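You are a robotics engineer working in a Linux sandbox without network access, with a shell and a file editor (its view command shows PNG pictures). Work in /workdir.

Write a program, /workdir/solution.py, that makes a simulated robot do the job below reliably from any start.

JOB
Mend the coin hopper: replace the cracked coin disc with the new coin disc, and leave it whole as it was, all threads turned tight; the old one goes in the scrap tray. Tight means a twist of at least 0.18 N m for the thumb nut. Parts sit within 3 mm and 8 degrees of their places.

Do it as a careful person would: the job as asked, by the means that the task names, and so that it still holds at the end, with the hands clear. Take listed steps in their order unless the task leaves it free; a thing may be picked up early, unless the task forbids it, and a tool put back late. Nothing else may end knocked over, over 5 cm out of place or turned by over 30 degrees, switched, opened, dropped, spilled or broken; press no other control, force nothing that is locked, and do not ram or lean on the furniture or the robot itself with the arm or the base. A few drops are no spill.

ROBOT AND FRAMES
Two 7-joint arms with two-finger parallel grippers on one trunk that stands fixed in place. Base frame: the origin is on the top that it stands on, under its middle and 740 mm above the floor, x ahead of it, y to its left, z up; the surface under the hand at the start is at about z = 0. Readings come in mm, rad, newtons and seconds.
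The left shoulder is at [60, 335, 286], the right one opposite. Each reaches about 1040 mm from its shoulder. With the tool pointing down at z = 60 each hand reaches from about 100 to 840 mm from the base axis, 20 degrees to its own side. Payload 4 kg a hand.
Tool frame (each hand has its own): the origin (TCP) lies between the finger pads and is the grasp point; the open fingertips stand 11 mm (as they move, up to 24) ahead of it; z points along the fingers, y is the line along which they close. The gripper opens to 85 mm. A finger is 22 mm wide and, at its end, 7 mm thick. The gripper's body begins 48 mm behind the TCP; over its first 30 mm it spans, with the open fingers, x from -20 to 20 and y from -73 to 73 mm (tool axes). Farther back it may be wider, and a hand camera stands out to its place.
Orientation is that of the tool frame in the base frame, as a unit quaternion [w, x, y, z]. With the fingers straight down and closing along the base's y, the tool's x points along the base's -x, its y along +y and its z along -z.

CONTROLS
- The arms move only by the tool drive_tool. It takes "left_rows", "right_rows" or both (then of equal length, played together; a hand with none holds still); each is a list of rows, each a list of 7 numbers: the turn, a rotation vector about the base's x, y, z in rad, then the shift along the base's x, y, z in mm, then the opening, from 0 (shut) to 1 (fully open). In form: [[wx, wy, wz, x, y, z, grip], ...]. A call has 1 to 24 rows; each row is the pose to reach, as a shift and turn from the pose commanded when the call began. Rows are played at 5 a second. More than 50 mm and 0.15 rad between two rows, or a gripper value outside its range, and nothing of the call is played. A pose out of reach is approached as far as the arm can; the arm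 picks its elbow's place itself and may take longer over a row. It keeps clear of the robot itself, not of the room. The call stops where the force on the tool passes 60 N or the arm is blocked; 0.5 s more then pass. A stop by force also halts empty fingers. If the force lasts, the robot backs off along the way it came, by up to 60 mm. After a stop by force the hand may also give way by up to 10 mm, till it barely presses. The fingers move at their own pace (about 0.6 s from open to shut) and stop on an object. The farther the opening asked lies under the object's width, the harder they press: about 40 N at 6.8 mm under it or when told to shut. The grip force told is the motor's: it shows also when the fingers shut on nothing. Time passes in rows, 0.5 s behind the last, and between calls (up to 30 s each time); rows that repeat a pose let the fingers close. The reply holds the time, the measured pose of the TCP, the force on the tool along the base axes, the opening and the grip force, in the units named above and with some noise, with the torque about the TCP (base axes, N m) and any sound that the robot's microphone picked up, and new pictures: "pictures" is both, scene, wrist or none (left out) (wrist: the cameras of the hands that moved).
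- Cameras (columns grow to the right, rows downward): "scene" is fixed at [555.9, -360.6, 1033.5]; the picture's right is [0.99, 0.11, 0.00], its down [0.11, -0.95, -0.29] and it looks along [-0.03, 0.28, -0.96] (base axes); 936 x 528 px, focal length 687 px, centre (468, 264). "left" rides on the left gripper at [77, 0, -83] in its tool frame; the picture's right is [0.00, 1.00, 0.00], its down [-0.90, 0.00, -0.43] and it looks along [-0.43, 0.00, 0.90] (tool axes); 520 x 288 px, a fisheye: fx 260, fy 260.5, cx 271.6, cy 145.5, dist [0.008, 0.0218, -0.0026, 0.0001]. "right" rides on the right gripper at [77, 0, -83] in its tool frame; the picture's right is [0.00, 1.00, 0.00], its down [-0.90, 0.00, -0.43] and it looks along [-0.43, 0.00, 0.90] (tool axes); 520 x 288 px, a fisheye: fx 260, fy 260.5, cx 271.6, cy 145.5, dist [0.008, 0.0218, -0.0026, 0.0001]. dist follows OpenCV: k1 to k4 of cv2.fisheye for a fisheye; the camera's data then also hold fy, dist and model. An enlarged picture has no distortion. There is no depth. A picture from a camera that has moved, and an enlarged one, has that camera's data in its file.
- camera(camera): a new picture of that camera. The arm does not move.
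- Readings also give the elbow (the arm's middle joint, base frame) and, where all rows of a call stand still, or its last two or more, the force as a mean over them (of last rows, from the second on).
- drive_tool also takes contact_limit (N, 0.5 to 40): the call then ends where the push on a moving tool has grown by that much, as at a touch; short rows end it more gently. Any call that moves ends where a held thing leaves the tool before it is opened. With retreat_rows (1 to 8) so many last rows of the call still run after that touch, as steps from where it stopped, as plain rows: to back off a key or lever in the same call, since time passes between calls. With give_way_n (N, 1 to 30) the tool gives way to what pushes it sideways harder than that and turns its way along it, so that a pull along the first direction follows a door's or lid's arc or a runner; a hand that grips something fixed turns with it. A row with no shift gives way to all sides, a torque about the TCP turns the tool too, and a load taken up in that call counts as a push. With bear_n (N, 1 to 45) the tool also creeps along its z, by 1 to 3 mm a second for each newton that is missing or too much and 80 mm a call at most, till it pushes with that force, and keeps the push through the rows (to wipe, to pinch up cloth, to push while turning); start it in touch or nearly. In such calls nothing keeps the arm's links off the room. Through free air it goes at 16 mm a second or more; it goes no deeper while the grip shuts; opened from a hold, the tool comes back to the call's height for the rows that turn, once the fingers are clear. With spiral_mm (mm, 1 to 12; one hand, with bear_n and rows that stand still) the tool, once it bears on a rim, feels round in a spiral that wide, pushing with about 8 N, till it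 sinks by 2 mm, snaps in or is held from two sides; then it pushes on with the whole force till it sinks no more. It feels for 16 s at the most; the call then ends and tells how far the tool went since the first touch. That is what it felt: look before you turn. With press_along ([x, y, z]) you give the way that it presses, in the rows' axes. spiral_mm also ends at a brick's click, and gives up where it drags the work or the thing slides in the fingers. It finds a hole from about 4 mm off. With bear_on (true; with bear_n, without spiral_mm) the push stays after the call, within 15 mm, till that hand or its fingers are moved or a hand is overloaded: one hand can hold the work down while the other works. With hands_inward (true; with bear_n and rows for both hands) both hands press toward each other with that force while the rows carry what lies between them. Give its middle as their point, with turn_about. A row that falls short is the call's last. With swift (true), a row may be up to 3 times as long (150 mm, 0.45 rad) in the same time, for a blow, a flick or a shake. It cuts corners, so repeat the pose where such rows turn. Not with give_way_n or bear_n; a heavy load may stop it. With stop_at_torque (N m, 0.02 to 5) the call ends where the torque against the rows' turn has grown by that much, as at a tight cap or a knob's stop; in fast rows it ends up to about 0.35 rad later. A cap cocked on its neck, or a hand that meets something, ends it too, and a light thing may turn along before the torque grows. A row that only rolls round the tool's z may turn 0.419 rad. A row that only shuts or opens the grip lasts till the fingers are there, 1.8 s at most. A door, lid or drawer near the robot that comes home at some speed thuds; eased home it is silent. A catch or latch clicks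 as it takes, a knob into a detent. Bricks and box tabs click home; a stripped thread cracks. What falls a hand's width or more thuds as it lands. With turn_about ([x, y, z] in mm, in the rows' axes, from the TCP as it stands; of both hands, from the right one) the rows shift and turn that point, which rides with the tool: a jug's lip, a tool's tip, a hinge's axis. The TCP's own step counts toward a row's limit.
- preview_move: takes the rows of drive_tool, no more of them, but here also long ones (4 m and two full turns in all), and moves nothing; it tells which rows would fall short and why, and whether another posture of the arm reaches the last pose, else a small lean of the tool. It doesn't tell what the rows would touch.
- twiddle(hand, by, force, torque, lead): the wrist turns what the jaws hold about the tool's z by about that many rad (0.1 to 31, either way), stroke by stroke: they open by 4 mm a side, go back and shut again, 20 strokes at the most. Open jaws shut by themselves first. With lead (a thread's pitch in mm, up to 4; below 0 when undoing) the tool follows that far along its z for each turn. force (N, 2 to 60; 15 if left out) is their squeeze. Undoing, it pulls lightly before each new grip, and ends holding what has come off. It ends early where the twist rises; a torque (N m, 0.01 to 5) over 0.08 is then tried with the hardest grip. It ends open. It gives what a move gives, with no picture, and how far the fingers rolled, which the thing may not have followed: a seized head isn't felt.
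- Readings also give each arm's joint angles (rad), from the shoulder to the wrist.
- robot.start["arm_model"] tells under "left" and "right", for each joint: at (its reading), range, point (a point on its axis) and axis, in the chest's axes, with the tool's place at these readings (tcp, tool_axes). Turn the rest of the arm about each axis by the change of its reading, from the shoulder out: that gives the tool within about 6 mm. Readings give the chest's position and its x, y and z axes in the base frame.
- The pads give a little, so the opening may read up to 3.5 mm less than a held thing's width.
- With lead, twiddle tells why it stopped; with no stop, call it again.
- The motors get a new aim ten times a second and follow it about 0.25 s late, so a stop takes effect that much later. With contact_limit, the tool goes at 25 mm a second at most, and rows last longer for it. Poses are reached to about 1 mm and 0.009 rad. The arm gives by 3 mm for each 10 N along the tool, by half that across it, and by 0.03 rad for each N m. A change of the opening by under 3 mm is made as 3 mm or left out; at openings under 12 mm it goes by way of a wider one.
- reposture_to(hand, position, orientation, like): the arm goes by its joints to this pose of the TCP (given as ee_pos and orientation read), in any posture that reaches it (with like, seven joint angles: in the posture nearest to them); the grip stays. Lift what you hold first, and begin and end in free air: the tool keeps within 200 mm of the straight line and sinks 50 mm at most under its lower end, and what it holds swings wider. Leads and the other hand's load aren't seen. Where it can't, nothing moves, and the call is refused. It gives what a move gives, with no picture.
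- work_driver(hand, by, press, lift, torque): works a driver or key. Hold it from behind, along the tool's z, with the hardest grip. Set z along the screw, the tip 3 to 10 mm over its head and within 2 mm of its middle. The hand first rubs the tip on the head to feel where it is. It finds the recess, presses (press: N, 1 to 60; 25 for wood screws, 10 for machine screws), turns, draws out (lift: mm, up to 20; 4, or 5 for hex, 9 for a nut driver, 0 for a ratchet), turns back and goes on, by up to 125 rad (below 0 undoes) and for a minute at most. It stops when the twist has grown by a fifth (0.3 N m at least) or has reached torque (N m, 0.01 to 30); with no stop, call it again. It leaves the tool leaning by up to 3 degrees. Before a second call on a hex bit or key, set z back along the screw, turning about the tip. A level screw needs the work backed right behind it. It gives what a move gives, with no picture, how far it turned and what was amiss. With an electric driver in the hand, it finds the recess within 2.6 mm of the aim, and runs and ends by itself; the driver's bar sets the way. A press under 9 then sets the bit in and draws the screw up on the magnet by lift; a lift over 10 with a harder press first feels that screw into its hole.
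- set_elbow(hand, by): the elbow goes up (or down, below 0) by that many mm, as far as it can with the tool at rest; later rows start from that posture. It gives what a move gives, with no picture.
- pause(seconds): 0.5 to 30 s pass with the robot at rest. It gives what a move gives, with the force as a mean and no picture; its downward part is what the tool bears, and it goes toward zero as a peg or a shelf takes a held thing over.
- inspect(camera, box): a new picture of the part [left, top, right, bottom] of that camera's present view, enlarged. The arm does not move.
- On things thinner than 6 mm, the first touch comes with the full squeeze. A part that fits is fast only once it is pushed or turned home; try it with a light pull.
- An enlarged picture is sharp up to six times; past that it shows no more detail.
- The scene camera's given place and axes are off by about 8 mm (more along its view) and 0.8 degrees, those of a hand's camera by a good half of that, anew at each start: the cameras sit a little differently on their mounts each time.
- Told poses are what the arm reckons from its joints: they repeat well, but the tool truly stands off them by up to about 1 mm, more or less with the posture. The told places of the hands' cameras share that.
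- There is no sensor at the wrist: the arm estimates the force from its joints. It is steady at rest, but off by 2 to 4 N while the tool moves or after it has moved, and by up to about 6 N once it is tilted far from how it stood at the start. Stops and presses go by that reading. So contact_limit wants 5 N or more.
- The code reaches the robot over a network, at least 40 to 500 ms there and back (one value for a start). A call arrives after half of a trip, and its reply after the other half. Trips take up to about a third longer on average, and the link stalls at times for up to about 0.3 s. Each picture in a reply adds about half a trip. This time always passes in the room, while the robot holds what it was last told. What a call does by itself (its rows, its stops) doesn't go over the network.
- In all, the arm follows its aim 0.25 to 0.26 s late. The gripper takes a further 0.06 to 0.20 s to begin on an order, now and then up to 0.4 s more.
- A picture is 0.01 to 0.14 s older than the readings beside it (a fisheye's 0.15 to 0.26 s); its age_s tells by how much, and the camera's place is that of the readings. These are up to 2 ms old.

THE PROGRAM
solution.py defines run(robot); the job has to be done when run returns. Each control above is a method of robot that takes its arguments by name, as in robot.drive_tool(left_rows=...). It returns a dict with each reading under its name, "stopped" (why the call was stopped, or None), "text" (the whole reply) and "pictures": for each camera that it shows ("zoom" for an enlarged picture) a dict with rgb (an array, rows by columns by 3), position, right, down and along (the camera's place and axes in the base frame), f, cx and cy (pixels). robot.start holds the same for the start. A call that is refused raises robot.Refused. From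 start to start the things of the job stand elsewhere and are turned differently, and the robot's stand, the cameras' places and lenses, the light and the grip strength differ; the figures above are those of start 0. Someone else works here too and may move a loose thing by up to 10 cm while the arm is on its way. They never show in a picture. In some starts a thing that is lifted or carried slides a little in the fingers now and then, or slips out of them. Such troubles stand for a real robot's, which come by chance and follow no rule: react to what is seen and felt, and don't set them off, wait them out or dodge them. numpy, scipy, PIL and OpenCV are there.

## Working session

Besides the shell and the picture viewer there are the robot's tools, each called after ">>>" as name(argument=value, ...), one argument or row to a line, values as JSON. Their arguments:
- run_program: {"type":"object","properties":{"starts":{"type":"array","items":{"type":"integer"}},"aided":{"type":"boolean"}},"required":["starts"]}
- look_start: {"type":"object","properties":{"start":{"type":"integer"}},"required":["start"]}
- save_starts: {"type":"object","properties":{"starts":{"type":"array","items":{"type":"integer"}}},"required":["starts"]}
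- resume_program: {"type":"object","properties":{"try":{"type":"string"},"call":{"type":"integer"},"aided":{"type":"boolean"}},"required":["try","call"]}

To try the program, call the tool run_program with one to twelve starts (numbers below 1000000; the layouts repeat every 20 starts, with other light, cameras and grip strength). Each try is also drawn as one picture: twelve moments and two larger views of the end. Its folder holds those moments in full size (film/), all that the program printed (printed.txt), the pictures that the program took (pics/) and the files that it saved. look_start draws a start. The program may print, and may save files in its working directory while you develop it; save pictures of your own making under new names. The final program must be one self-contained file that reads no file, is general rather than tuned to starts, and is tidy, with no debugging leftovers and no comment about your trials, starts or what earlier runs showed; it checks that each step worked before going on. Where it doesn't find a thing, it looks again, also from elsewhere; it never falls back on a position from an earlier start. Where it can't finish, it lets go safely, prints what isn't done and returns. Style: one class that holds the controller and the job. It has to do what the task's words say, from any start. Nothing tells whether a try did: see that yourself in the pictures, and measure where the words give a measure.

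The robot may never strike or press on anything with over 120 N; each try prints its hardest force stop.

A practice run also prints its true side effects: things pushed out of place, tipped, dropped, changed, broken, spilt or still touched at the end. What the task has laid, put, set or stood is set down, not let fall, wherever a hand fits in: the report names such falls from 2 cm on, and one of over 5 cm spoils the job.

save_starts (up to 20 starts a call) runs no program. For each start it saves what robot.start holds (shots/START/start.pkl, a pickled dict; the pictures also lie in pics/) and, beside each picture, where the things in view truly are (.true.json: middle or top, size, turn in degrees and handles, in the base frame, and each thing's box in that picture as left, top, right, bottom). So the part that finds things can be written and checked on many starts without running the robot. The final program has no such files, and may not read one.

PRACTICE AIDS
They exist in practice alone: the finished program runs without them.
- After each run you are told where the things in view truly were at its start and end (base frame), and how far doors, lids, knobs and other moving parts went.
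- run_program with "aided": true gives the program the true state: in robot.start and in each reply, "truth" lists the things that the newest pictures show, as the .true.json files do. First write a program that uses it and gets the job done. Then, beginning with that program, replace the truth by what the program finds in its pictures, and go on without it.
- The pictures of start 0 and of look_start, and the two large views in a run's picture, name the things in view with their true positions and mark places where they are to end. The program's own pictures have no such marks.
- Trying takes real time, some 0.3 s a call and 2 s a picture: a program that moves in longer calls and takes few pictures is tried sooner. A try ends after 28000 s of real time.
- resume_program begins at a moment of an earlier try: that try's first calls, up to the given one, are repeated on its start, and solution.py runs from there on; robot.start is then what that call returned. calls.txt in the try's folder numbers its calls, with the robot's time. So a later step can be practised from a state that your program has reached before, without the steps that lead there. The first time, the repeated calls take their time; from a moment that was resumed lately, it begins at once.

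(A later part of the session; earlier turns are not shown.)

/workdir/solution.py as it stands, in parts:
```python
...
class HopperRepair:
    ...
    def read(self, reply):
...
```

```bash
cd /workdir && sed -n 294,665p src/50_job.py
```

```text
        self.descend(arm, self.grip_on_stud(nut, 0))

    def unscrew(self, nut):
        arm = self.main
        half = self.stroke_plan(arm, nut)[0]
        self.reach_for_nut(nut)
        while True:
            self.swing_back(arm, nut, -half)
            self.stroke(arm, nut, 2 * half, 0)
            self.check_grip(arm, nut)
            nut.pose = raised(nut.pose, PITCH * 2 * half / TURN)
            turns = (nut.pose - nut.seat)[2, 3] / PITCH
            if turns > THREAD_TURNS - 0.3 and not self.holds_fast(arm):
                break
            if turns > THREAD_TURNS + 2:
                raise InterruptedError(f"the {nut.name} doesn't come off")
        arm.held, arm.hold, nut.seated = nut, inv(grip_on(nut, 0, 0, 1)), False
        self.slide(arm, raised(arm.aim, 14))

    def start_nut(self, nut):
        """Set a held nut on its stud and turn it till the thread has taken."""
        arm = self.main
        half = self.stroke_plan(arm, nut)[0]
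        rest = nut.seat[:3, 3] + THREAD_TURNS * PITCH * UP
        tool = upright_poses(arm, [rest], [0])[0]
        self.bring_over(arm, [frame(rest, yaw_of(tool @ arm.hold))], 24)
        self.stroke(arm, nut, half, 0, 0)
        self.check_hold(arm, 0.05)
        self.enter(arm, frame(rest, yaw_of(arm.pose @ arm.hold)), STUD_TOP - rest[2])
        for _ in range(3):
            self.stroke(arm, nut, -2 * half, 0, 1 + PITCH * 2 * half / TURN)
            if self.holds_fast(arm):
                nut.pose, arm.held = frame(rest - UP * PITCH * 2 * half / TURN), None
                return
            self.lower(arm, raised(arm.aim, -9), 7)
            self.stroke(arm, nut, 2 * half, 0, 0)
        raise InterruptedError(f"the thread of the {nut.name} doesn't take")

    def tighten(self, nut):
        """Run a nut down with a light grip, then turn it with the hardest till that slips."""
        arm = self.main
        half = self.stroke_plan(arm, nut)[0]
        if gap(arm.pose, self.grip_on_stud(nut, 0)) > 6:
            self.reach_for_nut(nut)
        tight_rounds = 0
        for _ in range(math.ceil((THREAD_TURNS + 3) * TURN / (2 * half))):
            left = (nut.pose - nut.seat)[2, 3]
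            self.swing_back(arm, nut, half)
            if left > 0.1 * PITCH:
                self.stroke(arm, nut, -2 * half, nut.width - 5)
                self.check_grip(arm, nut)
                nut.pose = raised(nut.seat, max(0, left - PITCH * 2 * half / TURN))
                continue
            self.stroke(arm, nut, -2 * half, 0, 0)
            self.check_grip(arm, nut)
            tight_rounds += self.bears_twist(arm, nut)
            if tight_rounds == 2:
                return self.slide(arm, raised(arm.aim, HOVER), rest=1)
        raise InterruptedError(f"the {nut.name} doesn't get tight")

    def bears_twist(self, arm, nut):
        """Whether a nut resists with more than the twist asked for.

        The twist is the torque that goes as the jaws open. It swings as the fingers ride over the
        nut's ribs, so it is tried at several places.
        """
        self.swing_back(arm, nut, 0.5)
        for _ in range(9):
            self.stroke(arm, nut, -0.11, 0, 0)
            gripping = arm.torque[2]
            self.set_jaws(arm, nut.opening)
            if gripping - arm.torque[2] > 1.2 * TIGHT:
                return True
        return False

    # ------------------------------------------------------------ picking and placing

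    def take(self, part, arms, tilts=(0,), places=()):
        """Pick a part up so that it can be put at one of the places; gives the arm, if any can."""
        for _ in range(6):
            arm, grip = self.choose_grip(part, arms, tilts, places)
            if arm is None:
                return None
            expected = part.pose
            self.make_way(arm, expected @ grip)
            if not arm.calibrated:
                self.calibrate(arm, part)
            self.travel(arm, raised(part.pose @ grip, HOVER), part.opening)
            if not self.measure(part, arm.name, 3 if part.seated else 14):
                if part.seated:
                    raise InterruptedError(f"the {part.name} isn't seen on the hopper")
                self.find(part)
            elif gap(expected, part.pose) < 10 and norm(turn_between(expected, part.pose)) < 0.2:
                break
        else:
            raise InterruptedError(f"the {part.name} isn't where it was seen")
        self.descend(arm, part.pose @ grip)
        self.set_jaws(arm, 0)
        self.check_grip(arm, part)
        arm.held, arm.hold = part, inv(arm.pose) @ part.pose
        if part.seated:
            self.lift_off(arm, part)
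        else:
            self.slide(arm, raised(arm.aim, 42 if self.lies_in_tray(part) else 25), 20)
        return arm

    def lift_off(self, arm, part):
        """Draw a part straight up from the hopper, noting exactly where it sat."""
        things = self.things
        if part is things.cap and gap(part.pose, part.seat) < 1.5:
            for mate in (things.new, things.old, things.stirrer, things.cap):
                mate.seat = frame((*part.pose[:2, 3], SEAT[mate.kind]), yaw_of(mate.seat))
        start = arm.aim
        self.slide(arm, raised(start, 18), 4)
        part.seated = False
        self.slide(arm, raised(start, self.entry_height(part) + 14), 14)
        self.check_hold(arm, 0.6)

    def choose_grip(self, part, arms, tilts, places):
        best = (np.inf, None, None)
        skip = self.assembly() if part.seated else [part]
        for arm in arms:
            for tilt in tilts:
                grips = np.array([grip_on(part, spin, tilt, side) for spin in part.spins
                                  for side in ((1, -1) if part.aside else (1,))])
                lift = self.entry_height(part) + 14 if part.seated else 0
                costs = self.dip_costs(arm, part.pose @ grips, part.opening, skip, max(HOVER, lift))
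                costs += 30 * abs(tilt) + 12 * (arm is not self.main)
                if costs.min() >= best[0]:
                    continue
                if len(places) > 4:
                    costs += self.place_costs(arm, part, inv(grips[0]), places).min()
                elif places:
                    costs += [self.place_costs(arm, part, inv(grip), places).min() for grip in grips]
                if costs.min() < best[0]:
                    best = (costs.min(), arm, grips[costs.argmin()])
        return best[1:]

    def place_costs(self, arm, part, hold, places):
        on_hopper = places[0][2, 3] > 30
        skip = [part, *self.assembly()] if on_hopper else [part]
        lift = self.entry_height(part) + 12 if on_hopper else 0
        return self.dip_costs(arm, np.array(places) @ inv(hold), part.opening, skip, max(HOVER, lift))

    def dip_costs(self, arm, poses, opening, skip, lift):
        """The cost of coming straight down to each of some poses."""
        return np.maximum(self.costs(arm, poses, opening, skip=skip),
                          self.costs(arm, raised(poses, lift), opening, skip=skip))

    def best_place(self, arm, places, extra=0):
        costs = self.place_costs(arm, arm.held, arm.hold, places) + extra
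        rolls = coordinates_of(arm, np.array(places) @ inv(arm.hold))[:, 3]
        costs += 0.5 * np.abs(rolls - self.coordinates(arm)[3])
        if not np.isfinite(costs.min()):
            raise InterruptedError(f"the {arm.held.name} can't be put down as it is held")
        return places[costs.argmin()]

    def bring_over(self, arm, places, height):
        place = self.best_place(arm, places)
        self.make_way(arm, place @ inv(arm.hold))
        self.travel(arm, raised(place @ inv(arm.hold), height))
        return place

    def set_aside(self, arm, taker):
        """Set the held part down on a free place of the bench, in easy reach of the next taker."""
        part, hopper = arm.held, self.things.hopper
        points = self.on_bench(grid(500, 30), part.shape.radius + 50)
        solids = self.solids([part]) + [placed(block(ORIGIN, (-63, -63, 0), (63, 63, 35)),
                                               self.things.tray.pose)]
        points = points[distance(solids, points + 10 * UP) > min(part.shape.radius, 52) + 40]
        away = norm(points - hopper.pose[:3, 3], axis=1) / 60
        for worker in (arm,) if taker is arm else (arm, taker):
            radius = norm((points - worker.shoulder)[:, :2], axis=1)
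            poses = upright_poses(worker, points + (part.tips + FINGERTIP) * UP, (-1.2, 0, 1.2))
            costs = self.costs(worker, poses, part.opening, skip=[part]).reshape(-1, 3).min(1)
            away += (np.maximum(0, np.abs(radius - 490) - 120) / 40) ** 2 + np.minimum(costs, 100)
        order = np.argsort(away)[:60]
        heading = yaw_of(arm.pose @ arm.hold) - self.coordinates(arm)[[0, 3]].sum()
        places = [frame(point, heading + math.atan2(*(point - arm.shoulder)[1::-1]) + roll)
                  for point in points[order] for roll in np.arange(-2.4, 2.5, 0.6)]
        room = distance(solids, np.array([carry(place, outline(part)) for place in places])).min(1)
        extra = np.repeat(away[order], 9) + (np.maximum(0, 60 - room) / 12) ** 2
        place = self.best_place(arm, places, np.where(room > 25, extra, np.inf))
        self.bring_over(arm, [place], 25)
        self.set_down(arm, place)

    def set_down(self, arm, place):
        part = arm.held
        self.check_hold(arm, 0.6)
        goal = place @ inv(arm.hold)
        self.slide(arm, raised(goal, 9), 12, contact_limit=9)
        if not any(self.lower(arm, raised(goal, -depth), limit) and (arm.pose - goal)[2, 3] < 3
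                   for depth, limit in ((4, 6), (9, 9))):
            raise InterruptedError(f"the {part.name} doesn't come to rest where it should")
        self.release(arm)
        part.pose = frame((*part.pose[:2, 3], place[2, 3]), yaw_of(part.pose))
        if not self.measure(part, arm.name, 8):
            self.find(part)

    def release(self, arm):
        part, arm.held = arm.held, None
        part.pose = arm.pose @ arm.hold
        self.set_jaws(arm, part.opening)
        self.slide(arm, raised(arm.aim, HOVER), 22, rest=2)
        self.trim(arm)

    def descend(self, arm, goal):
        """Bring the open fingers down round a part, feeling for anything in the way."""
        self.slide(arm, raised(goal, 28), rest=1)
        self.trim(arm)
        if self.lower(arm, goal, 8) and self.lower(arm, goal, 12):
            raise InterruptedError("the fingers met something on their way down")
        self.settle(arm, goal, 1)

    def check_grip(self, arm, part):
        if not part.width - 3 < arm.width < part.width + 3:
            raise InterruptedError(f"the fingers aren't on the {part.name} as they should be")

    def check_hold(self, arm, most_lean):
        """Measure how the held part lies in the fingers."""
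        part = arm.held
        view = self.zoom(arm.name, arm.pose @ arm.hold, part, 6)
        tool = view.told @ inv(arm.mount)
        freedom = (2, 2, 3, 0.03, 0.03, 0.1 if part.shape.period else 1e-5)
        found = fit(view, part.shape, tool @ arm.hold, freedom, 2)
        if found.share < 0.6:
            pivots = [tool @ frame((0, 0, 18)) @ motion([0, 0, 0, 0, angle, 0]) @ frame((0, 0, -18))
                      @ arm.hold for angle in np.arange(-0.6, 0.61, 0.1)]
            poses = [turned for pose in pivots for turned in turned_copies(part.shape, pose, 0.2)]
            offsets = grid(12, 1.5)[:, [0, 2, 1]] @ tool[:3, :3].T
            found = max([found] + [fit(view, part.shape, pose, freedom, 2)
                                   for pose in search(view, part.shape, poses, offsets, 1.5)],
                        key=lambda result: result.share)
        if found.share < 0.45:
            raise InterruptedError(f"the {part.name} isn't seen in the fingers")
        slid = gap(arm.hold, inv(tool) @ found.pose)
        arm.hold = inv(tool) @ found.pose
        if lean_of(found.pose) > most_lean or (most_lean < 0.1 and slid > 3):
            raise InterruptedError(f"the {part.name} has slid in the fingers")

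    # ------------------------------------------------------------ troubles

    def recover(self):
        """Free the hands, and find whatever has gone astray."""
        for arm in self.arms.values():
            if arm.held is None and arm.opening < 30:
                self.set_jaws(arm, 35)
            if arm.pose[2, 3] < 160:
                self.slide(arm, raised(arm.pose, min(60, 165 - arm.pose[2, 3])), 15)
            if np.abs(arm.joints[:3]).max() > 2.6:
                self.unwind(arm)
            if arm.held is not None:
                self.set_aside(arm, self.main)
        for part in self.parts():
            if part.lost and not self.find_on_hopper(part):
                self.find(part)

    def unwind(self, arm):
        """Turn the shoulder's joints back, in a pose in which that hardly moves the arm."""
        bearing, _, _, roll = self.coordinates(arm)[:4]
        roll, side = np.clip(roll, -2.6, 2.6), 1 if arm.name == "right" else -1
        pose = poses_at(arm, np.array([[bearing, 315, PARKED, roll, 0, 0]]))[0]
        self.make_way(arm, pose)
        self.travel(arm, pose)
        self.read(self.robot.reposture_to(
            hand=arm.name, position=pose[:3, 3].tolist(),
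            orientation=np.roll(Rotation.from_matrix(pose[:3, :3]).as_quat(), 1).tolist(),
            like=[side * bearing, 0, 0, 1.5, 0, 1.6, side * roll]))
        arm.aim = arm.pose

    def find_on_hopper(self, part):
        """Look whether a part that was lost over its seat has fallen back onto it."""
        arm = self.main
        if norm((part.pose - part.seat)[:2, 3]) > 20:
            return False
        if gap(arm.pose, part.seat) > 170:
            self.travel(arm, self.vantage(arm, part.seat[:3, 3], 110))
        for height in range(0, self.entry_height(part) + 1, 12):
            pose = frame(part.seat[:3, 3] + height * UP, yaw_of(part.pose))
            found = self.sight(part, arm.name, pose, 8, LOOSE)[1]
            if found:
                part.pose, part.seated, part.lost = found.pose, True, False
                return True
        return False

    def let_go(self):
        """End safely: nothing held, and the hands lifted clear."""
        for action in (self.recover, self.withdraw) if self.main else ():
            try:
                action()
            except (InterruptedError, RuntimeError, self.robot.Refused) as trouble:
                print(f"Trouble: {trouble}.")

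    # ------------------------------------------------------------ looking

    def picture(self, camera):
        reply = self.robot.camera(camera=camera)
        return self.view_of(camera, reply["pictures"][camera])

    def view_of(self, camera, picture):
        view = make_view(picture, self.cameras[camera].correction)
        if camera in self.arms:
            arm = self.arms[camera]
            view.hidden = finger_blocks(view.told @ inv(arm.mount), arm.width)
        return view

    def zoom(self, camera, pose, thing, margin):
        """An enlarged picture of a thing at a pose, or None if that lies out of the camera's view."""
        lens = self.cameras[camera].lens
        told = self.arms[camera].pose @ self.arms[camera].mount if camera in self.arms else lens.told
        points = carry(pose, thing.shape.edges[::3, :3])
        points = (points[:, None] + margin * np.vstack([np.eye(3), -np.eye(3)])).reshape(-1, 3)
        pixels = project(lens, points, told @ self.cameras[camera].correction)
        if inside(lens, pixels).mean() < 0.4:
            return None
        size = np.array(lens.rgb.shape[1::-1])
        box = np.r_[np.maximum(pixels.min(0) - 3, 0), np.minimum(pixels.max(0) + 4, size - 1)]
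        reply = self.robot.inspect(camera=camera, box=[int(value) for value in box])
        return self.view_of(camera, reply["pictures"]["zoom"])

    def sight(self, thing, camera, pose, reach, freedom=LYING):
        """A close look for a thing within some reach of a pose: the view and the fit, if good."""
        view, shape = self.zoom(camera, pose, thing, reach + 3), thing.shape
        if view is None:
            return None, None
        for arm in self.arms.values():
            if arm.held is not None:
                view.hidden += [placed(solid, arm.pose @ arm.hold) for solid in arm.held.bulk]
        freedom = (*freedom[:5], freedom[5] if shape.period else 1e-5)
        step = max(min(shape.step, 2), 1.5 / pixels_per_mm(view, pose[:3, 3]))
        depths = 8 * np.arange(-round(freedom[2] / 5), round(freedom[2] / 5) + 1)
        poses = [shifted(turned, depth * unit((pose - view.pose)[:3, 3])) for depth in depths
                 for turned in turned_copies(shape, pose, reach / min(shape.radius, 100))]
        starts = [pose] + search(view, shape, poses, grid(reach, step), step)
        found = max((fit(view, shape, start, freedom, 1.3 * step) for start in starts),
                    key=lambda result: result.share)
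        return view, found if found.share > 0.45 and found.shown > 0.25 else None

    def measure(self, thing, camera, reach, freedom=LYING):
        found = self.sight(thing, camera, thing.pose, reach, freedom)[1]
        if found:
            thing.pose = found.pose
        return found is not None

    def spot(self, thing, camera, view, places):
        """Look for a thing among places in a wide picture, and make sure of it in a close one."""
        shape, step = thing.shape, max(3, thing.shape.step)
        poses = turned_copies(shape, frame(yaw=0 if thing.pose is None else yaw_of(thing.pose)))
        for pose in search(view, shape, poses, coloured_places(view, shape, places), step, 3, 40):
            close, found = self.sight(thing, camera, pose, 9, ROUGH)
            if found:
                thing.pose, thing.seen_by, thing.lost = grounded(close, shape, found.pose), camera, False
                return True
        return False

    def spot_leaflet(self, views):
        """Look for the leaflet on either side of the hopper, and trust the best view of it."""
        leaflet, shape = self.things.leaflet, self.things.leaflet.shape
        sides = [turned_copies(shape, self.things.hopper.pose @ frame(yaw=yaw) @ frame((0, 170, 0)), 0.4)
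                 for yaw in (0, TURN / 2)]
        fits = [(fit(view, shape, pose, ROUGH, 7), camera) for camera, view in views.items()
                for poses in sides for pose in search(view, shape, poses, grid(200, 5), 5)]
        best, camera = max(fits, key=lambda entry: entry[0].share ** 2 * entry[0].shown)
        if best.share > 0.55 and best.shown > 0.3:
            leaflet.pose, leaflet.seen_by = grounded(views[camera], shape, best.pose), camera
        return leaflet.pose is not None

    def bench_places(self, thing):
        """Where on the bench a thing could lie, beside all that is known to be there."""
        places = self.on_bench(grid(750, 3), 0)
        others = [thing, *self.assembly()[1:]]
        return places[distance(self.solids(others), places + 8 * UP) > 6]
```

```bash
cd /workdir && cat dev/tail.py dev/show.sh dev/build.sh exp/state.py && bash dev/build.sh dev/tail.py && python -c "import ast;ast.parse(open('solution.py').read())" && wc -l solution.py
```

```text
# ======================= DEBUG TAIL =======================
import builtins, time, traceback, sys, os
np.set_printoptions(precision=1, suppress=True, linewidth=220)
_log = open('log.txt', 'w')
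def L(*a): builtins.print(*a, file=_log, flush=True)
def print(*a):
    L('>>>', *a)
    if not str(a[0]).startswith('Done'): builtins.print(*a)
NAMES = {'new coin disc': 'coin disc', 'bowl': 'hopper bowl', 'hopper': 'hopper bowl', 'first thumb nut': 'thumb nut', 'second thumb nut': 'thumb nut', 'leaflet': 'coin hopper leaflet'}
class Proxy:
    def __init__(s, robot):
        s.r = robot; s.start = robot.start; s.Refused = robot.Refused; s.n = 0; s.truth = robot.start.get('truth') or []; s.t = 0; s.pics = 0
    def __getattr__(s, name):
        def call(**k):
            r = getattr(s.r, name)(**k); s.n += 1
            if r.get('truth'): s.truth = r['truth']
            s.t = r.get('t', s.t)
            st = '/'.join([f.name for f in traceback.extract_stack()[:-1] if f.name not in ('run', 'attempt', 'drive', 'play', 'wrapped', '<module>', '<genexpr>', '<listcomp>')][-3:])
            if name in ('camera', 'inspect'):
                s.pics += 1; L(s.n, name, k, st, 'pic', s.pics); return r
            h = 'left' if 'left_rows' in k or k.get('hand') == 'left' or (name == 'pause' and s.job.main.name == 'left') else 'right'
            rows = k.get(h + '_rows'); A = s.job.arms[h]
            ex = [l for l in r['text'].split('\n') if not l.startswith(('left', 'right', 'chest', 't:', 'stopped', 'truth'))]
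            w, x, y, z = r[h + '_orientation']; P = motion([*r[h + '_ee_pos'], *Rotation.from_quat([x, y, z, w]).as_rotvec()])
            B = Record(shoulder=A.shoulder, pose=P, elbow=np.array(r[h + '_elbow'])); c = coordinates_of(B, P[None])[0]
            err = (P[:3, 3] - A.aim[:3, 3] - rows[-1][3:6]) if rows else ''
            L(s.n, f'{s.t:.0f}s', h[0], st, len(rows) if rows else name, {a: b for a, b in k.items() if 'rows' not in a and a != 'hand'} or '', P[:3, 3], f'r{c[3]:.2f} l{norm(c[4:]):.2f} sw{elbow_swing(B)[0]:.2f} j{r[h + "_joint angles"][0]:.1f},{r[h + "_joint angles"][1]:.1f},{r[h + "_joint angles"][2]:.1f}', 'e', err,
              'F', r[h + '_wrist_force'], 'Tz', r[h + '_torque'][2], 'w', r[h + '_grip_width'], 'g', r[h + '_grasp_force'], 'STOP ' + r['stopped'][:260] if r['stopped'] else '', *[e[:200] for e in ex if not e.startswith('stops so')])
            if 'heard' in r['text']: L('   HEARD', repr(r.get('heard')))
            return r
        return call
def _truth(job, thing, pose):
    c = [t for t in job.robot.truth if t['name'] == NAMES.get(thing.name, thing.name) and 'centre' in t]
    if not c: return ''
    mid = carry(pose, (0, 0, thing.shape.height / 2 if thing.kind != 'hopper' else 81))
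    t = min(c, key=lambda t: norm(mid - t['centre']))
    return f"err {mid - t['centre']} yaw {math.degrees(wrap(yaw_of(pose) - math.radians(t['yaw']), thing.shape.period or 1e-9)):.1f} tilt {t['tilt']}"
_fit = fit; _best = [0, 0]
def fit(*a, **k):
    r = _fit(*a, **k)
    if r.share > _best[0]: _best[:] = r.share, r.shown
    return r
def _wrap(name):
    f = getattr(HopperRepair, name)
    def wrapped(self, *a, **k):
        _best[:] = 0, 0; t = time.process_time()
        try: r = f(self, *a, **k)
        finally:
            if name == 'check_hold' and a[0].held:
                A = a[0]; L('   HOLD', A.held.name, f'share {_best[0]:.2f}/{_best[1]:.2f}', A.hold[:3, 3], f'lean {math.degrees(lean_of(A.pose @ A.hold)):.1f}', _truth(self, A.held, A.pose @ A.hold))
        if name == 'sight':
            L('   SIGHT', a[0].name, f'share {_best[0]:.2f}/{_best[1]:.2f} cpu {time.process_time() - t:.1f}', *((r[1].pose[:3, 3], f'{math.degrees(yaw_of(r[1].pose)):.1f} lean {math.degrees(lean_of(r[1].pose)):.1f}', _truth(self, a[0], r[1].pose)) if r[1] else ('NONE',)))
        if name == 'spot_leaflet': L('   LEAFLET', r, _best, r and self.things.leaflet.pose[:2, 3], [t['centre'] for t in self.robot.truth if 'leaflet' in t['name']])
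        if name == 'bears_twist': L('   TWIST', r)
        if name == 'calibrate': C = self.cameras[a[0].name].correction; L('   CAL', C[:3, 3], np.degrees(turn_between(ORIGIN, C)), a[1].pose[:3, 3], _truth(self, a[1], a[1].pose))
        return r
    setattr(HopperRepair, name, wrapped)
for _n in ('sight', 'check_hold', 'spot_leaflet', 'bears_twist', 'calibrate'): _wrap(_n)
def run(robot):
    p = Proxy(robot); p.job = HopperRepair(p)
    try: p.job.run()
    except Exception: L(traceback.format_exc()); raise
    builtins.print(f't {p.t:.0f} calls {p.n} pics {p.pics} cpu {time.process_time():.0f} main {p.job.main.name}')
#!/bin/bash
# show.sh run [grep-v]: compact log
grep -v "raise_elbow" /workdir/runs/$1/log.txt | sed -E 's/ Tz \S+//; s/\{.camera.*\} //; s/  +/ /g; s/stopped in row ([0-9]+) \((left|right) hand\)//; s/; the commanded pose is now the measured one//; s/\[ /[/g' | cut -c1-${W:-200}
#!/bin/bash
# build.sh [tail.py ...] -> solution.py
cd /workdir; cat src/[0-8]*.py "$@" > solution.py; python3 -m py_compile solution.py && wc -l solution.py

def fake_job(robot, main, hopper, cal, seated=(), lying={}):
    """a job in the middle of its work, from truth"""
    p = Proxy(robot)
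    pics = {c: robot.camera(camera=c) for c in ('scene', 'left', 'right')}
    p.start = dict(robot.start); p.start['pictures'] = {c: r['pictures'][c] for c, r in pics.items()}
    J = p.job = HopperRepair(p); T = J.things
    J.main = J.arms[main]; J.main.calibrated = True
    J.cameras[main].correction = motion([*cal[:3], *np.radians(cal[3:])])
    T.hopper.pose = frame((*hopper[:2], 0), math.radians(hopper[2])); J.note_seats()
    for k, (x, y, z, yaw) in lying.items():
        t = getattr(T, k); t.pose = frame((x, y, z), math.radians(yaw)); t.seated = False
    if 'leaflet' in lying: T.leaflet.pose = T.leaflet.pose @ frame((0, -96, 0))
    for k in seated:
        t = getattr(T, k); t.pose = t.seat; t.seated = t.fitted = True
    for a in J.arms.values(): a.opening = min(85, a.width)
    return J
1672 solution.py
1672 solution.py
```

>>> run_program(
  starts=[60,61,62,63,64,65,66,67,68,69,73,75],
  aided=true,
)

```text
start 60: the program ran to its end; ended at 856 s after 368 calls; force stops 0; side effects: none; picture: runs/027_start60/film.png
truly, at the start (base frame, mm): coin disc middle [713.0, -104.0, 10.0], turned 101.0 degrees; stirrer middle [500.0, -20.0, 72.0], turned 0.0 degrees; hopper bowl middle [500.0, -20.0, 81.0], turned 0.0 degrees; spindle cap middle [500.0, -20.0, 89.0], turned 0.0 degrees; thumb nut middle [412.0, -20.0, 67.0], turned 0.0 degrees; thumb nut middle [588.0, -20.0, 67.0], turned 0.0 degrees; cracked coin disc middle [500.0, -20.0, 56.0], turned 0.0 degrees; scrap top [757.0, 100.0, 4.0], turned 23.0 degrees; coin hopper leaflet middle [409.0, 181.0, 133.0], turned -2.0 degrees
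truly, at the end (base frame, mm): coin disc middle [500.0, -20.0, 56.0], turned 90.0 degrees; stirrer middle [500.0, -20.0, 72.0], turned 0.0 degrees; hopper bowl middle [500.0, -20.0, 81.0], turned 0.0 degrees; spindle cap middle [500.0, -20.0, 89.0], turned 7.0 degrees; thumb nut middle [412.0, -20.0, 67.0], turned -6.0 degrees; thumb nut middle [588.0, -20.0, 67.0], turned -7.0 degrees; cracked coin disc middle [750.0, 97.0, 14.0], turned 23.0 degrees; scrap top [757.0, 100.0, 4.0], turned 23.0 degrees; coin hopper leaflet middle [409.0, 181.0, 133.0], turned -2.0 degrees; scrap tray middle [757.0, 100.0, 18.0], turned 23.0 degrees
The hopper is mended.
t 856 calls 368 pics 52 cpu 52 main right

start 61: the program ran to its end; ended at 830 s after 386 calls; force stops 0; side effects: none; picture: runs/027_start61/film.png
truly, at the start (base frame, mm): coin disc middle [567.0, 58.0, 10.0], turned 40.0 degrees; stirrer middle [400.0, -20.0, 72.0], turned 0.0 degrees; hopper bowl middle [400.0, -20.0, 81.0], turned 0.0 degrees; spindle cap middle [400.0, -20.0, 89.0], turned 0.0 degrees; thumb nut middle [312.0, -20.0, 67.0], turned 0.0 degrees; thumb nut middle [488.0, -20.0, 67.0], turned 0.0 degrees; cracked coin disc middle [400.0, -20.0, 56.0], turned 0.0 degrees; scrap top [724.0, -44.0, 4.0], turned -26.0 degrees; coin hopper leaflet middle [455.0, 282.0, 133.0], turned -15.0 degrees
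truly, at the end (base frame, mm): coin disc middle [400.0, -20.0, 56.0], turned 87.0 degrees; stirrer middle [400.0, -20.0, 72.0], turned 0.0 degrees; hopper bowl middle [401.0, -20.0, 81.0], turned 0.0 degrees; spindle cap middle [400.0, -20.0, 89.0], turned 4.0 degrees; thumb nut middle [312.0, -20.0, 67.0], turned -171.0 degrees; thumb nut middle [488.0, -20.0, 67.0], turned 72.0 degrees; cracked coin disc middle [720.0, -51.0, 14.0], turned 54.0 degrees; scrap top [724.0, -44.0, 4.0], turned -26.0 degrees; coin hopper leaflet middle [455.0, 282.0, 133.0], turned -15.0 degrees; scrap tray middle [724.0, -44.0, 18.0], turned -26.0 degrees
The hopper is mended.
t 830 calls 386 pics 52 cpu 58 main right

start 62: the program ran to its end; ended at 917 s after 381 calls; force stops 0; side effects: none; picture: runs/027_start62/film.png
truly, at the start (base frame, mm): coin disc middle [562.0, -153.0, 10.0], turned 57.0 degrees; stirrer middle [400.0, -20.0, 72.0], turned 0.0 degrees; hopper bowl middle [400.0, -20.0, 81.0], turned 0.0 degrees; spindle cap middle [400.0, -20.0, 89.0], turned 0.0 degrees; thumb nut middle [312.0, -20.0, 67.0], turned 0.0 degrees; thumb nut middle [488.0, -20.0, 67.0], turned 0.0 degrees; cracked coin disc middle [400.0, -20.0, 56.0], turned 0.0 degrees; scrap top [779.0, 41.0, 4.0], turned 25.0 degrees; coin hopper leaflet middle [418.0, 174.0, 133.0], turned -4.0 degrees
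truly, at the end (base frame, mm): coin disc middle [400.0, -20.0, 56.0], turned 90.0 degrees; stirrer middle [400.0, -20.0, 72.0], turned 0.0 degrees; hopper bowl middle [400.0, -20.0, 81.0], turned 0.0 degrees; spindle cap middle [400.0, -20.0, 89.0], turned 0.0 degrees; thumb nut middle [312.0, -20.0, 67.0], turned -171.0 degrees; thumb nut middle [488.0, -20.0, 67.0], turned 39.0 degrees; cracked coin disc middle [772.0, 38.0, 14.0], turned 25.0 degrees; scrap top [779.0, 41.0, 4.0], turned 25.0 degrees; coin hopper leaflet middle [418.0, 174.0, 133.0], turned -4.0 degrees
The hopper is mended.
t 917 calls 381 pics 52 cpu 52 main right

start 63: the program ran to its end; ended at 899 s after 379 calls; force stops 0; side effects: none; picture: runs/027_start63/film.png
truly, at the start (base frame, mm): coin disc middle [430.0, -99.0, 10.0], turned -29.0 degrees; stirrer middle [600.0, 20.0, 72.0], turned -180.0 degrees; hopper bowl middle [600.0, 20.0, 81.0], turned -180.0 degrees; spindle cap middle [600.0, 20.0, 89.0], turned -180.0 degrees; thumb nut middle [688.0, 20.0, 67.0], turned -180.0 degrees; thumb nut middle [512.0, 20.0, 67.0], turned -180.0 degrees; cracked coin disc middle [600.0, 20.0, 56.0], turned 180.0 degrees; scrap top [255.0, 64.0, 4.0], turned 168.0 degrees; coin hopper leaflet middle [711.0, -293.0, 133.0], turned 175.0 degrees; scrap tray middle [255.0, 64.0, 18.0], turned 168.0 degrees
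truly, at the end (base frame, mm): coin disc middle [600.0, 20.0, 56.0], turned 0.0 degrees; stirrer middle [600.0, 20.0, 72.0], turned -179.0 degrees; hopper bowl middle [600.0, 20.0, 81.0], turned -180.0 degrees; spindle cap middle [600.0, 20.0, 89.0], turned -180.0 degrees; thumb nut middle [688.0, 20.0, 67.0], turned -176.0 degrees; thumb nut middle [512.0, 20.0, 67.0], turned -175.0 degrees; cracked coin disc middle [255.0, 63.0, 14.0], turned 147.0 degrees; scrap top [255.0, 64.0, 4.0], turned 168.0 degrees; coin hopper leaflet middle [711.0, -293.0, 133.0], turned 175.0 degrees; scrap tray middle [255.0, 64.0, 18.0], turned 168.0 degrees
The hopper is mended.
t 899 calls 379 pics 52 cpu 54 main left

start 64: the program ran to its end; ended at 787 s after 377 calls; force stops 0; side effects: none; picture: runs/027_start64/film.png
truly, at the start (base frame, mm): coin disc middle [492.0, -174.0, 10.0], turned 172.0 degrees; stirrer middle [400.0, -20.0, 72.0], turned 0.0 degrees; hopper bowl middle [400.0, -20.0, 81.0], turned 0.0 degrees; spindle cap middle [400.0, -20.0, 89.0], turned 0.0 degrees; thumb nut middle [312.0, -20.0, 67.0], turned 0.0 degrees; thumb nut middle [488.0, -20.0, 67.0], turned 0.0 degrees; cracked coin disc middle [400.0, -20.0, 56.0], turned 0.0 degrees; scrap top [675.0, 91.0, 4.0], turned 0.0 degrees; coin hopper leaflet middle [289.0, 172.0, 133.0], turned -1.0 degrees
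truly, at the end (base frame, mm): coin disc middle [400.0, -20.0, 56.0], turned 180.0 degrees; stirrer middle [400.0, -20.0, 72.0], turned 0.0 degrees; hopper bowl middle [400.0, -20.0, 81.0], turned 0.0 degrees; spindle cap middle [400.0, -20.0, 89.0], turned 0.0 degrees; thumb nut middle [312.0, -20.0, 67.0], turned 147.0 degrees; thumb nut middle [488.0, -20.0, 67.0], turned -4.0 degrees; cracked coin disc middle [675.0, 90.0, 14.0], turned 0.0 degrees; scrap top [675.0, 91.0, 4.0], turned 0.0 degrees; coin hopper leaflet middle [289.0, 172.0, 133.0], turned -1.0 degrees; scrap tray middle [675.0, 91.0, 18.0], turned 0.0 degrees
The hopper is mended.
t 787 calls 377 pics 52 cpu 54 main left

start 65: the program ran to its end; ended at 762 s after 381 calls; force stops 0; side effects: none; picture: runs/027_start65/film.png
truly, at the start (base frame, mm): coin disc middle [597.0, -184.0, 10.0], turned 43.0 degrees; stirrer middle [500.0, -20.0, 72.0], turned 0.0 degrees; hopper bowl middle [500.0, -20.0, 81.0], turned 0.0 degrees; spindle cap middle [500.0, -20.0, 89.0], turned 0.0 degrees; thumb nut middle [412.0, -20.0, 67.0], turned 0.0 degrees; thumb nut middle [588.0, -20.0, 67.0], turned 0.0 degrees; cracked coin disc middle [500.0, -20.0, 56.0], turned 0.0 degrees; scrap top [823.0, 138.0, 4.0], turned 16.0 degrees; coin hopper leaflet middle [426.0, 203.0, 133.0], turned 14.0 degrees
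truly, at the end (base frame, mm): coin disc middle [500.0, -20.0, 56.0], turned 90.0 degrees; stirrer middle [500.0, -20.0, 72.0], turned 0.0 degrees; hopper bowl middle [500.0, -20.0, 81.0], turned 0.0 degrees; spindle cap middle [500.0, -20.0, 89.0], turned -1.0 degrees; thumb nut middle [412.0, -20.0, 67.0], turned 60.0 degrees; thumb nut middle [588.0, -20.0, 67.0], turned 30.0 degrees; cracked coin disc middle [831.0, 146.0, 14.0], turned 76.0 degrees; scrap top [823.0, 138.0, 4.0], turned 16.0 degrees; coin hopper leaflet middle [426.0, 203.0, 133.0], turned 14.0 degrees; scrap tray middle [823.0, 138.0, 18.0], turned 16.0 degrees
The hopper is mended.
t 762 calls 381 pics 52 cpu 57 main right

start 66: the program ran to its end; ended at 1009 s after 513 calls; force stops 0; side effects: none; picture: runs/027_start66/film.png
truly, at the start (base frame, mm): coin disc middle [214.0, -79.0, 10.0], turned 80.0 degrees; stirrer middle [230.0, 150.0, 72.0], turned -90.0 degrees; hopper bowl middle [230.0, 150.0, 81.0], turned -90.0 degrees; spindle cap middle [230.0, 150.0, 89.0], turned -90.0 degrees; thumb nut middle [230.0, 238.0, 67.0], turned -90.0 degrees; thumb nut middle [230.0, 62.0, 67.0], turned -90.0 degrees; cracked coin disc middle [230.0, 150.0, 56.0], turned -90.0 degrees; scrap top [335.0, -233.0, 4.0], turned -107.0 degrees; coin hopper leaflet middle [417.0, 228.0, 133.0], turned -86.0 degrees; scrap tray middle [335.0, -233.0, 18.0], turned -107.0 degrees
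truly, at the end (base frame, mm): coin disc middle [230.0, 150.0, 56.0], turned 90.0 degrees; stirrer middle [230.0, 150.0, 72.0], turned -90.0 degrees; hopper bowl middle [231.0, 150.0, 81.0], turned -90.0 degrees; spindle cap middle [230.0, 150.0, 89.0], turned -90.0 degrees; thumb nut middle [230.0, 238.0, 67.0], turned -2.0 degrees; thumb nut middle [230.0, 62.0, 67.0], turned -95.0 degrees; cracked coin disc middle [336.0, -232.0, 14.0], turned -137.0 degrees; scrap top [335.0, -233.0, 4.0], turned -107.0 degrees; coin hopper leaflet middle [417.0, 228.0, 133.0], turned -86.0 degrees
The hopper is mended.
t 1009 calls 513 pics 52 cpu 56 main right

start 67: the program ran to its end; ended at 925 s after 533 calls; force stops 0; side effects: none; picture: runs/027_start67/film.png
truly, at the start (base frame, mm): coin disc middle [154.0, -219.0, 10.0], turned 38.0 degrees; stirrer middle [180.0, 0.0, 72.0], turned -90.0 degrees; hopper bowl middle [180.0, 0.0, 81.0], turned -90.0 degrees; spindle cap middle [180.0, 0.0, 89.0], turned -90.0 degrees; thumb nut middle [180.0, 88.0, 67.0], turned -90.0 degrees; thumb nut middle [180.0, -88.0, 67.0], turned -90.0 degrees; cracked coin disc middle [180.0, 0.0, 56.0], turned -90.0 degrees; scrap top [338.0, -316.0, 4.0], turned -88.0 degrees; coin hopper leaflet middle [484.0, -10.0, 133.0], turned -89.0 degrees; scrap tray middle [338.0, -316.0, 18.0], turned -88.0 degrees
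truly, at the end (base frame, mm): coin disc middle [180.0, -1.0, 56.0], turned 0.0 degrees; stirrer middle [180.0, 0.0, 72.0], turned -90.0 degrees; hopper bowl middle [179.0, 0.0, 81.0], turned -90.0 degrees; spindle cap middle [180.0, 0.0, 89.0], turned -90.0 degrees; thumb nut middle [180.0, 88.0, 67.0], turned 2.0 degrees; thumb nut middle [180.0, -88.0, 67.0], turned -13.0 degrees; cracked coin disc middle [338.0, -308.0, 14.0], turned -98.0 degrees; scrap top [338.0, -316.0, 4.0], turned -88.0 degrees; coin hopper leaflet middle [484.0, -10.0, 133.0], turned -89.0 degrees; scrap tray middle [338.0, -316.0, 18.0], turned -88.0 degrees
The hopper is mended.
t 926 calls 533 pics 52 cpu 53 main left

start 68: the program ran to its end; ended at 762 s after 375 calls; force stops 0; side effects: none; picture: runs/027_start68/film.png
truly, at the start (base frame, mm): coin disc middle [612.0, 49.0, 10.0], turned 73.0 degrees; stirrer middle [400.0, -20.0, 72.0], turned 0.0 degrees; hopper bowl middle [400.0, -20.0, 81.0], turned 0.0 degrees; spindle cap middle [400.0, -20.0, 89.0], turned 0.0 degrees; thumb nut middle [312.0, -20.0, 67.0], turned 0.0 degrees; thumb nut middle [488.0, -20.0, 67.0], turned 0.0 degrees; cracked coin disc middle [400.0, -20.0, 56.0], turned 0.0 degrees; scrap top [563.0, -200.0, 4.0], turned 74.0 degrees; coin hopper leaflet middle [428.0, 274.0, 133.0], turned 10.0 degrees; scrap tray middle [563.0, -200.0, 18.0], turned 74.0 degrees
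truly, at the end (base frame, mm): coin disc middle [400.0, -20.0, 56.0], turned 90.0 degrees; stirrer middle [400.0, -20.0, 72.0], turned 0.0 degrees; hopper bowl middle [400.0, -19.0, 81.0], turned 0.0 degrees; spindle cap middle [400.0, -20.0, 89.0], turned 0.0 degrees; thumb nut middle [312.0, -20.0, 67.0], turned -136.0 degrees; thumb nut middle [488.0, -20.0, 67.0], turned 31.0 degrees; cracked coin disc middle [563.0, -199.0, 14.0], turned -16.0 degrees; scrap top [563.0, -200.0, 4.0], turned 74.0 degrees; coin hopper leaflet middle [428.0, 274.0, 133.0], turned 10.0 degrees; scrap tray middle [563.0, -200.0, 18.0], turned 74.0 degrees
The hopper is mended.
t 762 calls 375 pics 52 cpu 53 main right

start 69: the program ran to its end; ended at 1018 s after 447 calls; force stops 0; side effects: none; picture: runs/027_start69/film.png
truly, at the start (base frame, mm): coin disc middle [125.0, 88.0, 10.0], turned -28.0 degrees; stirrer middle [280.0, 200.0, 72.0], turned -90.0 degrees; hopper bowl middle [280.0, 200.0, 81.0], turned -90.0 degrees; spindle cap middle [280.0, 200.0, 89.0], turned -90.0 degrees; thumb nut middle [280.0, 288.0, 67.0], turned -90.0 degrees; thumb nut middle [280.0, 112.0, 67.0], turned -90.0 degrees; cracked coin disc middle [280.0, 200.0, 56.0], turned -90.0 degrees; scrap top [295.0, -188.0, 4.0], turned -112.0 degrees; scrap tray middle [295.0, -188.0, 18.0], turned -112.0 degrees; coin hopper leaflet middle [488.0, 287.0, 133.0], turned -92.0 degrees
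truly, at the end (base frame, mm): coin disc middle [280.0, 200.0, 56.0], turned 0.0 degrees; stirrer middle [280.0, 200.0, 72.0], turned -90.0 degrees; hopper bowl middle [281.0, 200.0, 81.0], turned -90.0 degrees; spindle cap middle [280.0, 200.0, 89.0], turned -87.0 degrees; thumb nut middle [280.0, 288.0, 67.0], turned 156.0 degrees; thumb nut middle [280.0, 112.0, 67.0], turned 34.0 degrees; cracked coin disc middle [297.0, -188.0, 14.0], turned -122.0 degrees; scrap top [295.0, -188.0, 4.0], turned -112.0 degrees; coin hopper leaflet middle [488.0, 287.0, 133.0], turned -92.0 degrees
Trouble: the fingers aren't on the stirrer as they should be.
The hopper is mended.
t 1018 calls 447 pics 61 cpu 61 main right

start 73: the program ran to its end; ended at 999 s after 555 calls; force stops 0; side effects: none; picture: runs/027_start73/film.png
truly, at the start (base frame, mm): coin disc middle [211.0, -268.0, 10.0], turned 58.0 degrees; stirrer middle [180.0, 0.0, 72.0], turned -90.0 degrees; hopper bowl middle [180.0, 0.0, 81.0], turned -90.0 degrees; spindle cap middle [180.0, 0.0, 89.0], turned -90.0 degrees; thumb nut middle [180.0, 88.0, 67.0], turned -90.0 degrees; thumb nut middle [180.0, -88.0, 67.0], turned -90.0 degrees; cracked coin disc middle [180.0, 0.0, 56.0], turned -90.0 degrees; scrap top [19.0, -157.0, 4.0], turned 71.0 degrees; coin hopper leaflet middle [468.0, 68.0, 133.0], turned -82.0 degrees
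truly, at the end (base frame, mm): coin disc middle [180.0, 0.0, 56.0], turned 90.0 degrees; stirrer middle [180.0, 0.0, 72.0], turned -90.0 degrees; hopper bowl middle [181.0, 0.0, 81.0], turned -90.0 degrees; spindle cap middle [180.0, 0.0, 89.0], turned -90.0 degrees; thumb nut middle [180.0, 88.0, 67.0], turned -29.0 degrees; thumb nut middle [180.0, -88.0, 67.0], turned -24.0 degrees; cracked coin disc middle [24.0, -159.0, 14.0], turned -39.0 degrees; scrap top [19.0, -157.0, 4.0], turned 71.0 degrees; scrap tray middle [19.0, -157.0, 18.0], turned 71.0 degrees; coin hopper leaflet middle [468.0, 68.0, 133.0], turned -82.0 degrees
The hopper is mended.
t 999 calls 555 pics 52 cpu 56 main left

start 75: the program ran to its end; ended at 372 s after 156 calls; force stops 0; side effects: wj hop bowl is still touched; picture: runs/027_start75/film.png
truly, at the start (base frame, mm): coin disc middle [156.0, 46.0, 10.0], turned 170.0 degrees; stirrer middle [339.0, 156.0, 72.0], turned -135.0 degrees; hopper bowl middle [339.0, 156.0, 81.0], turned -135.0 degrees; spindle cap middle [339.0, 156.0, 89.0], turned -135.0 degrees; thumb nut middle [402.0, 218.0, 67.0], turned -135.0 degrees; thumb nut middle [277.0, 93.0, 67.0], turned -135.0 degrees; cracked coin disc middle [339.0, 156.0, 56.0], turned -135.0 degrees; scrap top [79.0, -120.0, 4.0], turned -150.0 degrees; coin hopper leaflet middle [503.0, 10.0, 133.0], turned -142.0 degrees
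truly, at the end (base frame, mm): coin disc middle [156.0, 46.0, 10.0], turned 170.0 degrees; stirrer middle [339.0, 156.0, 72.0], turned -135.0 degrees; hopper bowl middle [296.0, 218.0, 226.0], turned -118.0 degrees; spindle cap middle [339.0, 156.0, 89.0], turned -135.0 degrees; thumb nut middle [169.0, 198.0, 9.0], turned 74.0 degrees; thumb nut middle [234.0, 262.0, 9.0], turned -29.0 degrees; cracked coin disc middle [339.0, 156.0, 56.0], turned -135.0 degrees; scrap top [79.0, -120.0, 4.0], turned -150.0 degrees; coin hopper leaflet middle [503.0, 10.0, 133.0], turned -142.0 degrees
Trouble: there is no clear way for the arm.
Trouble: there is no clear way for the arm.
Trouble: there is no clear way for the arm.
Trouble: there is no clear way for the arm.
Trouble: there is no clear way for the arm.
Trouble: there is no clear way for the arm.
Trouble: there is no clear way for the arm.
Trouble: there is no clear way for the arm.
Stopped: too many tries to take off the bowl. Not done: take off the bowl; take off the spindle cap; take off the stirrer; lay the cracked disc in the scrap tray; fit the new coin disc; fit the stirrer; fit the spindle cap; fit the bowl; fit the first thumb nut; fit the second thumb nut; clear the hands
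t 372 calls 156 pics 19 cpu 51 main right
```

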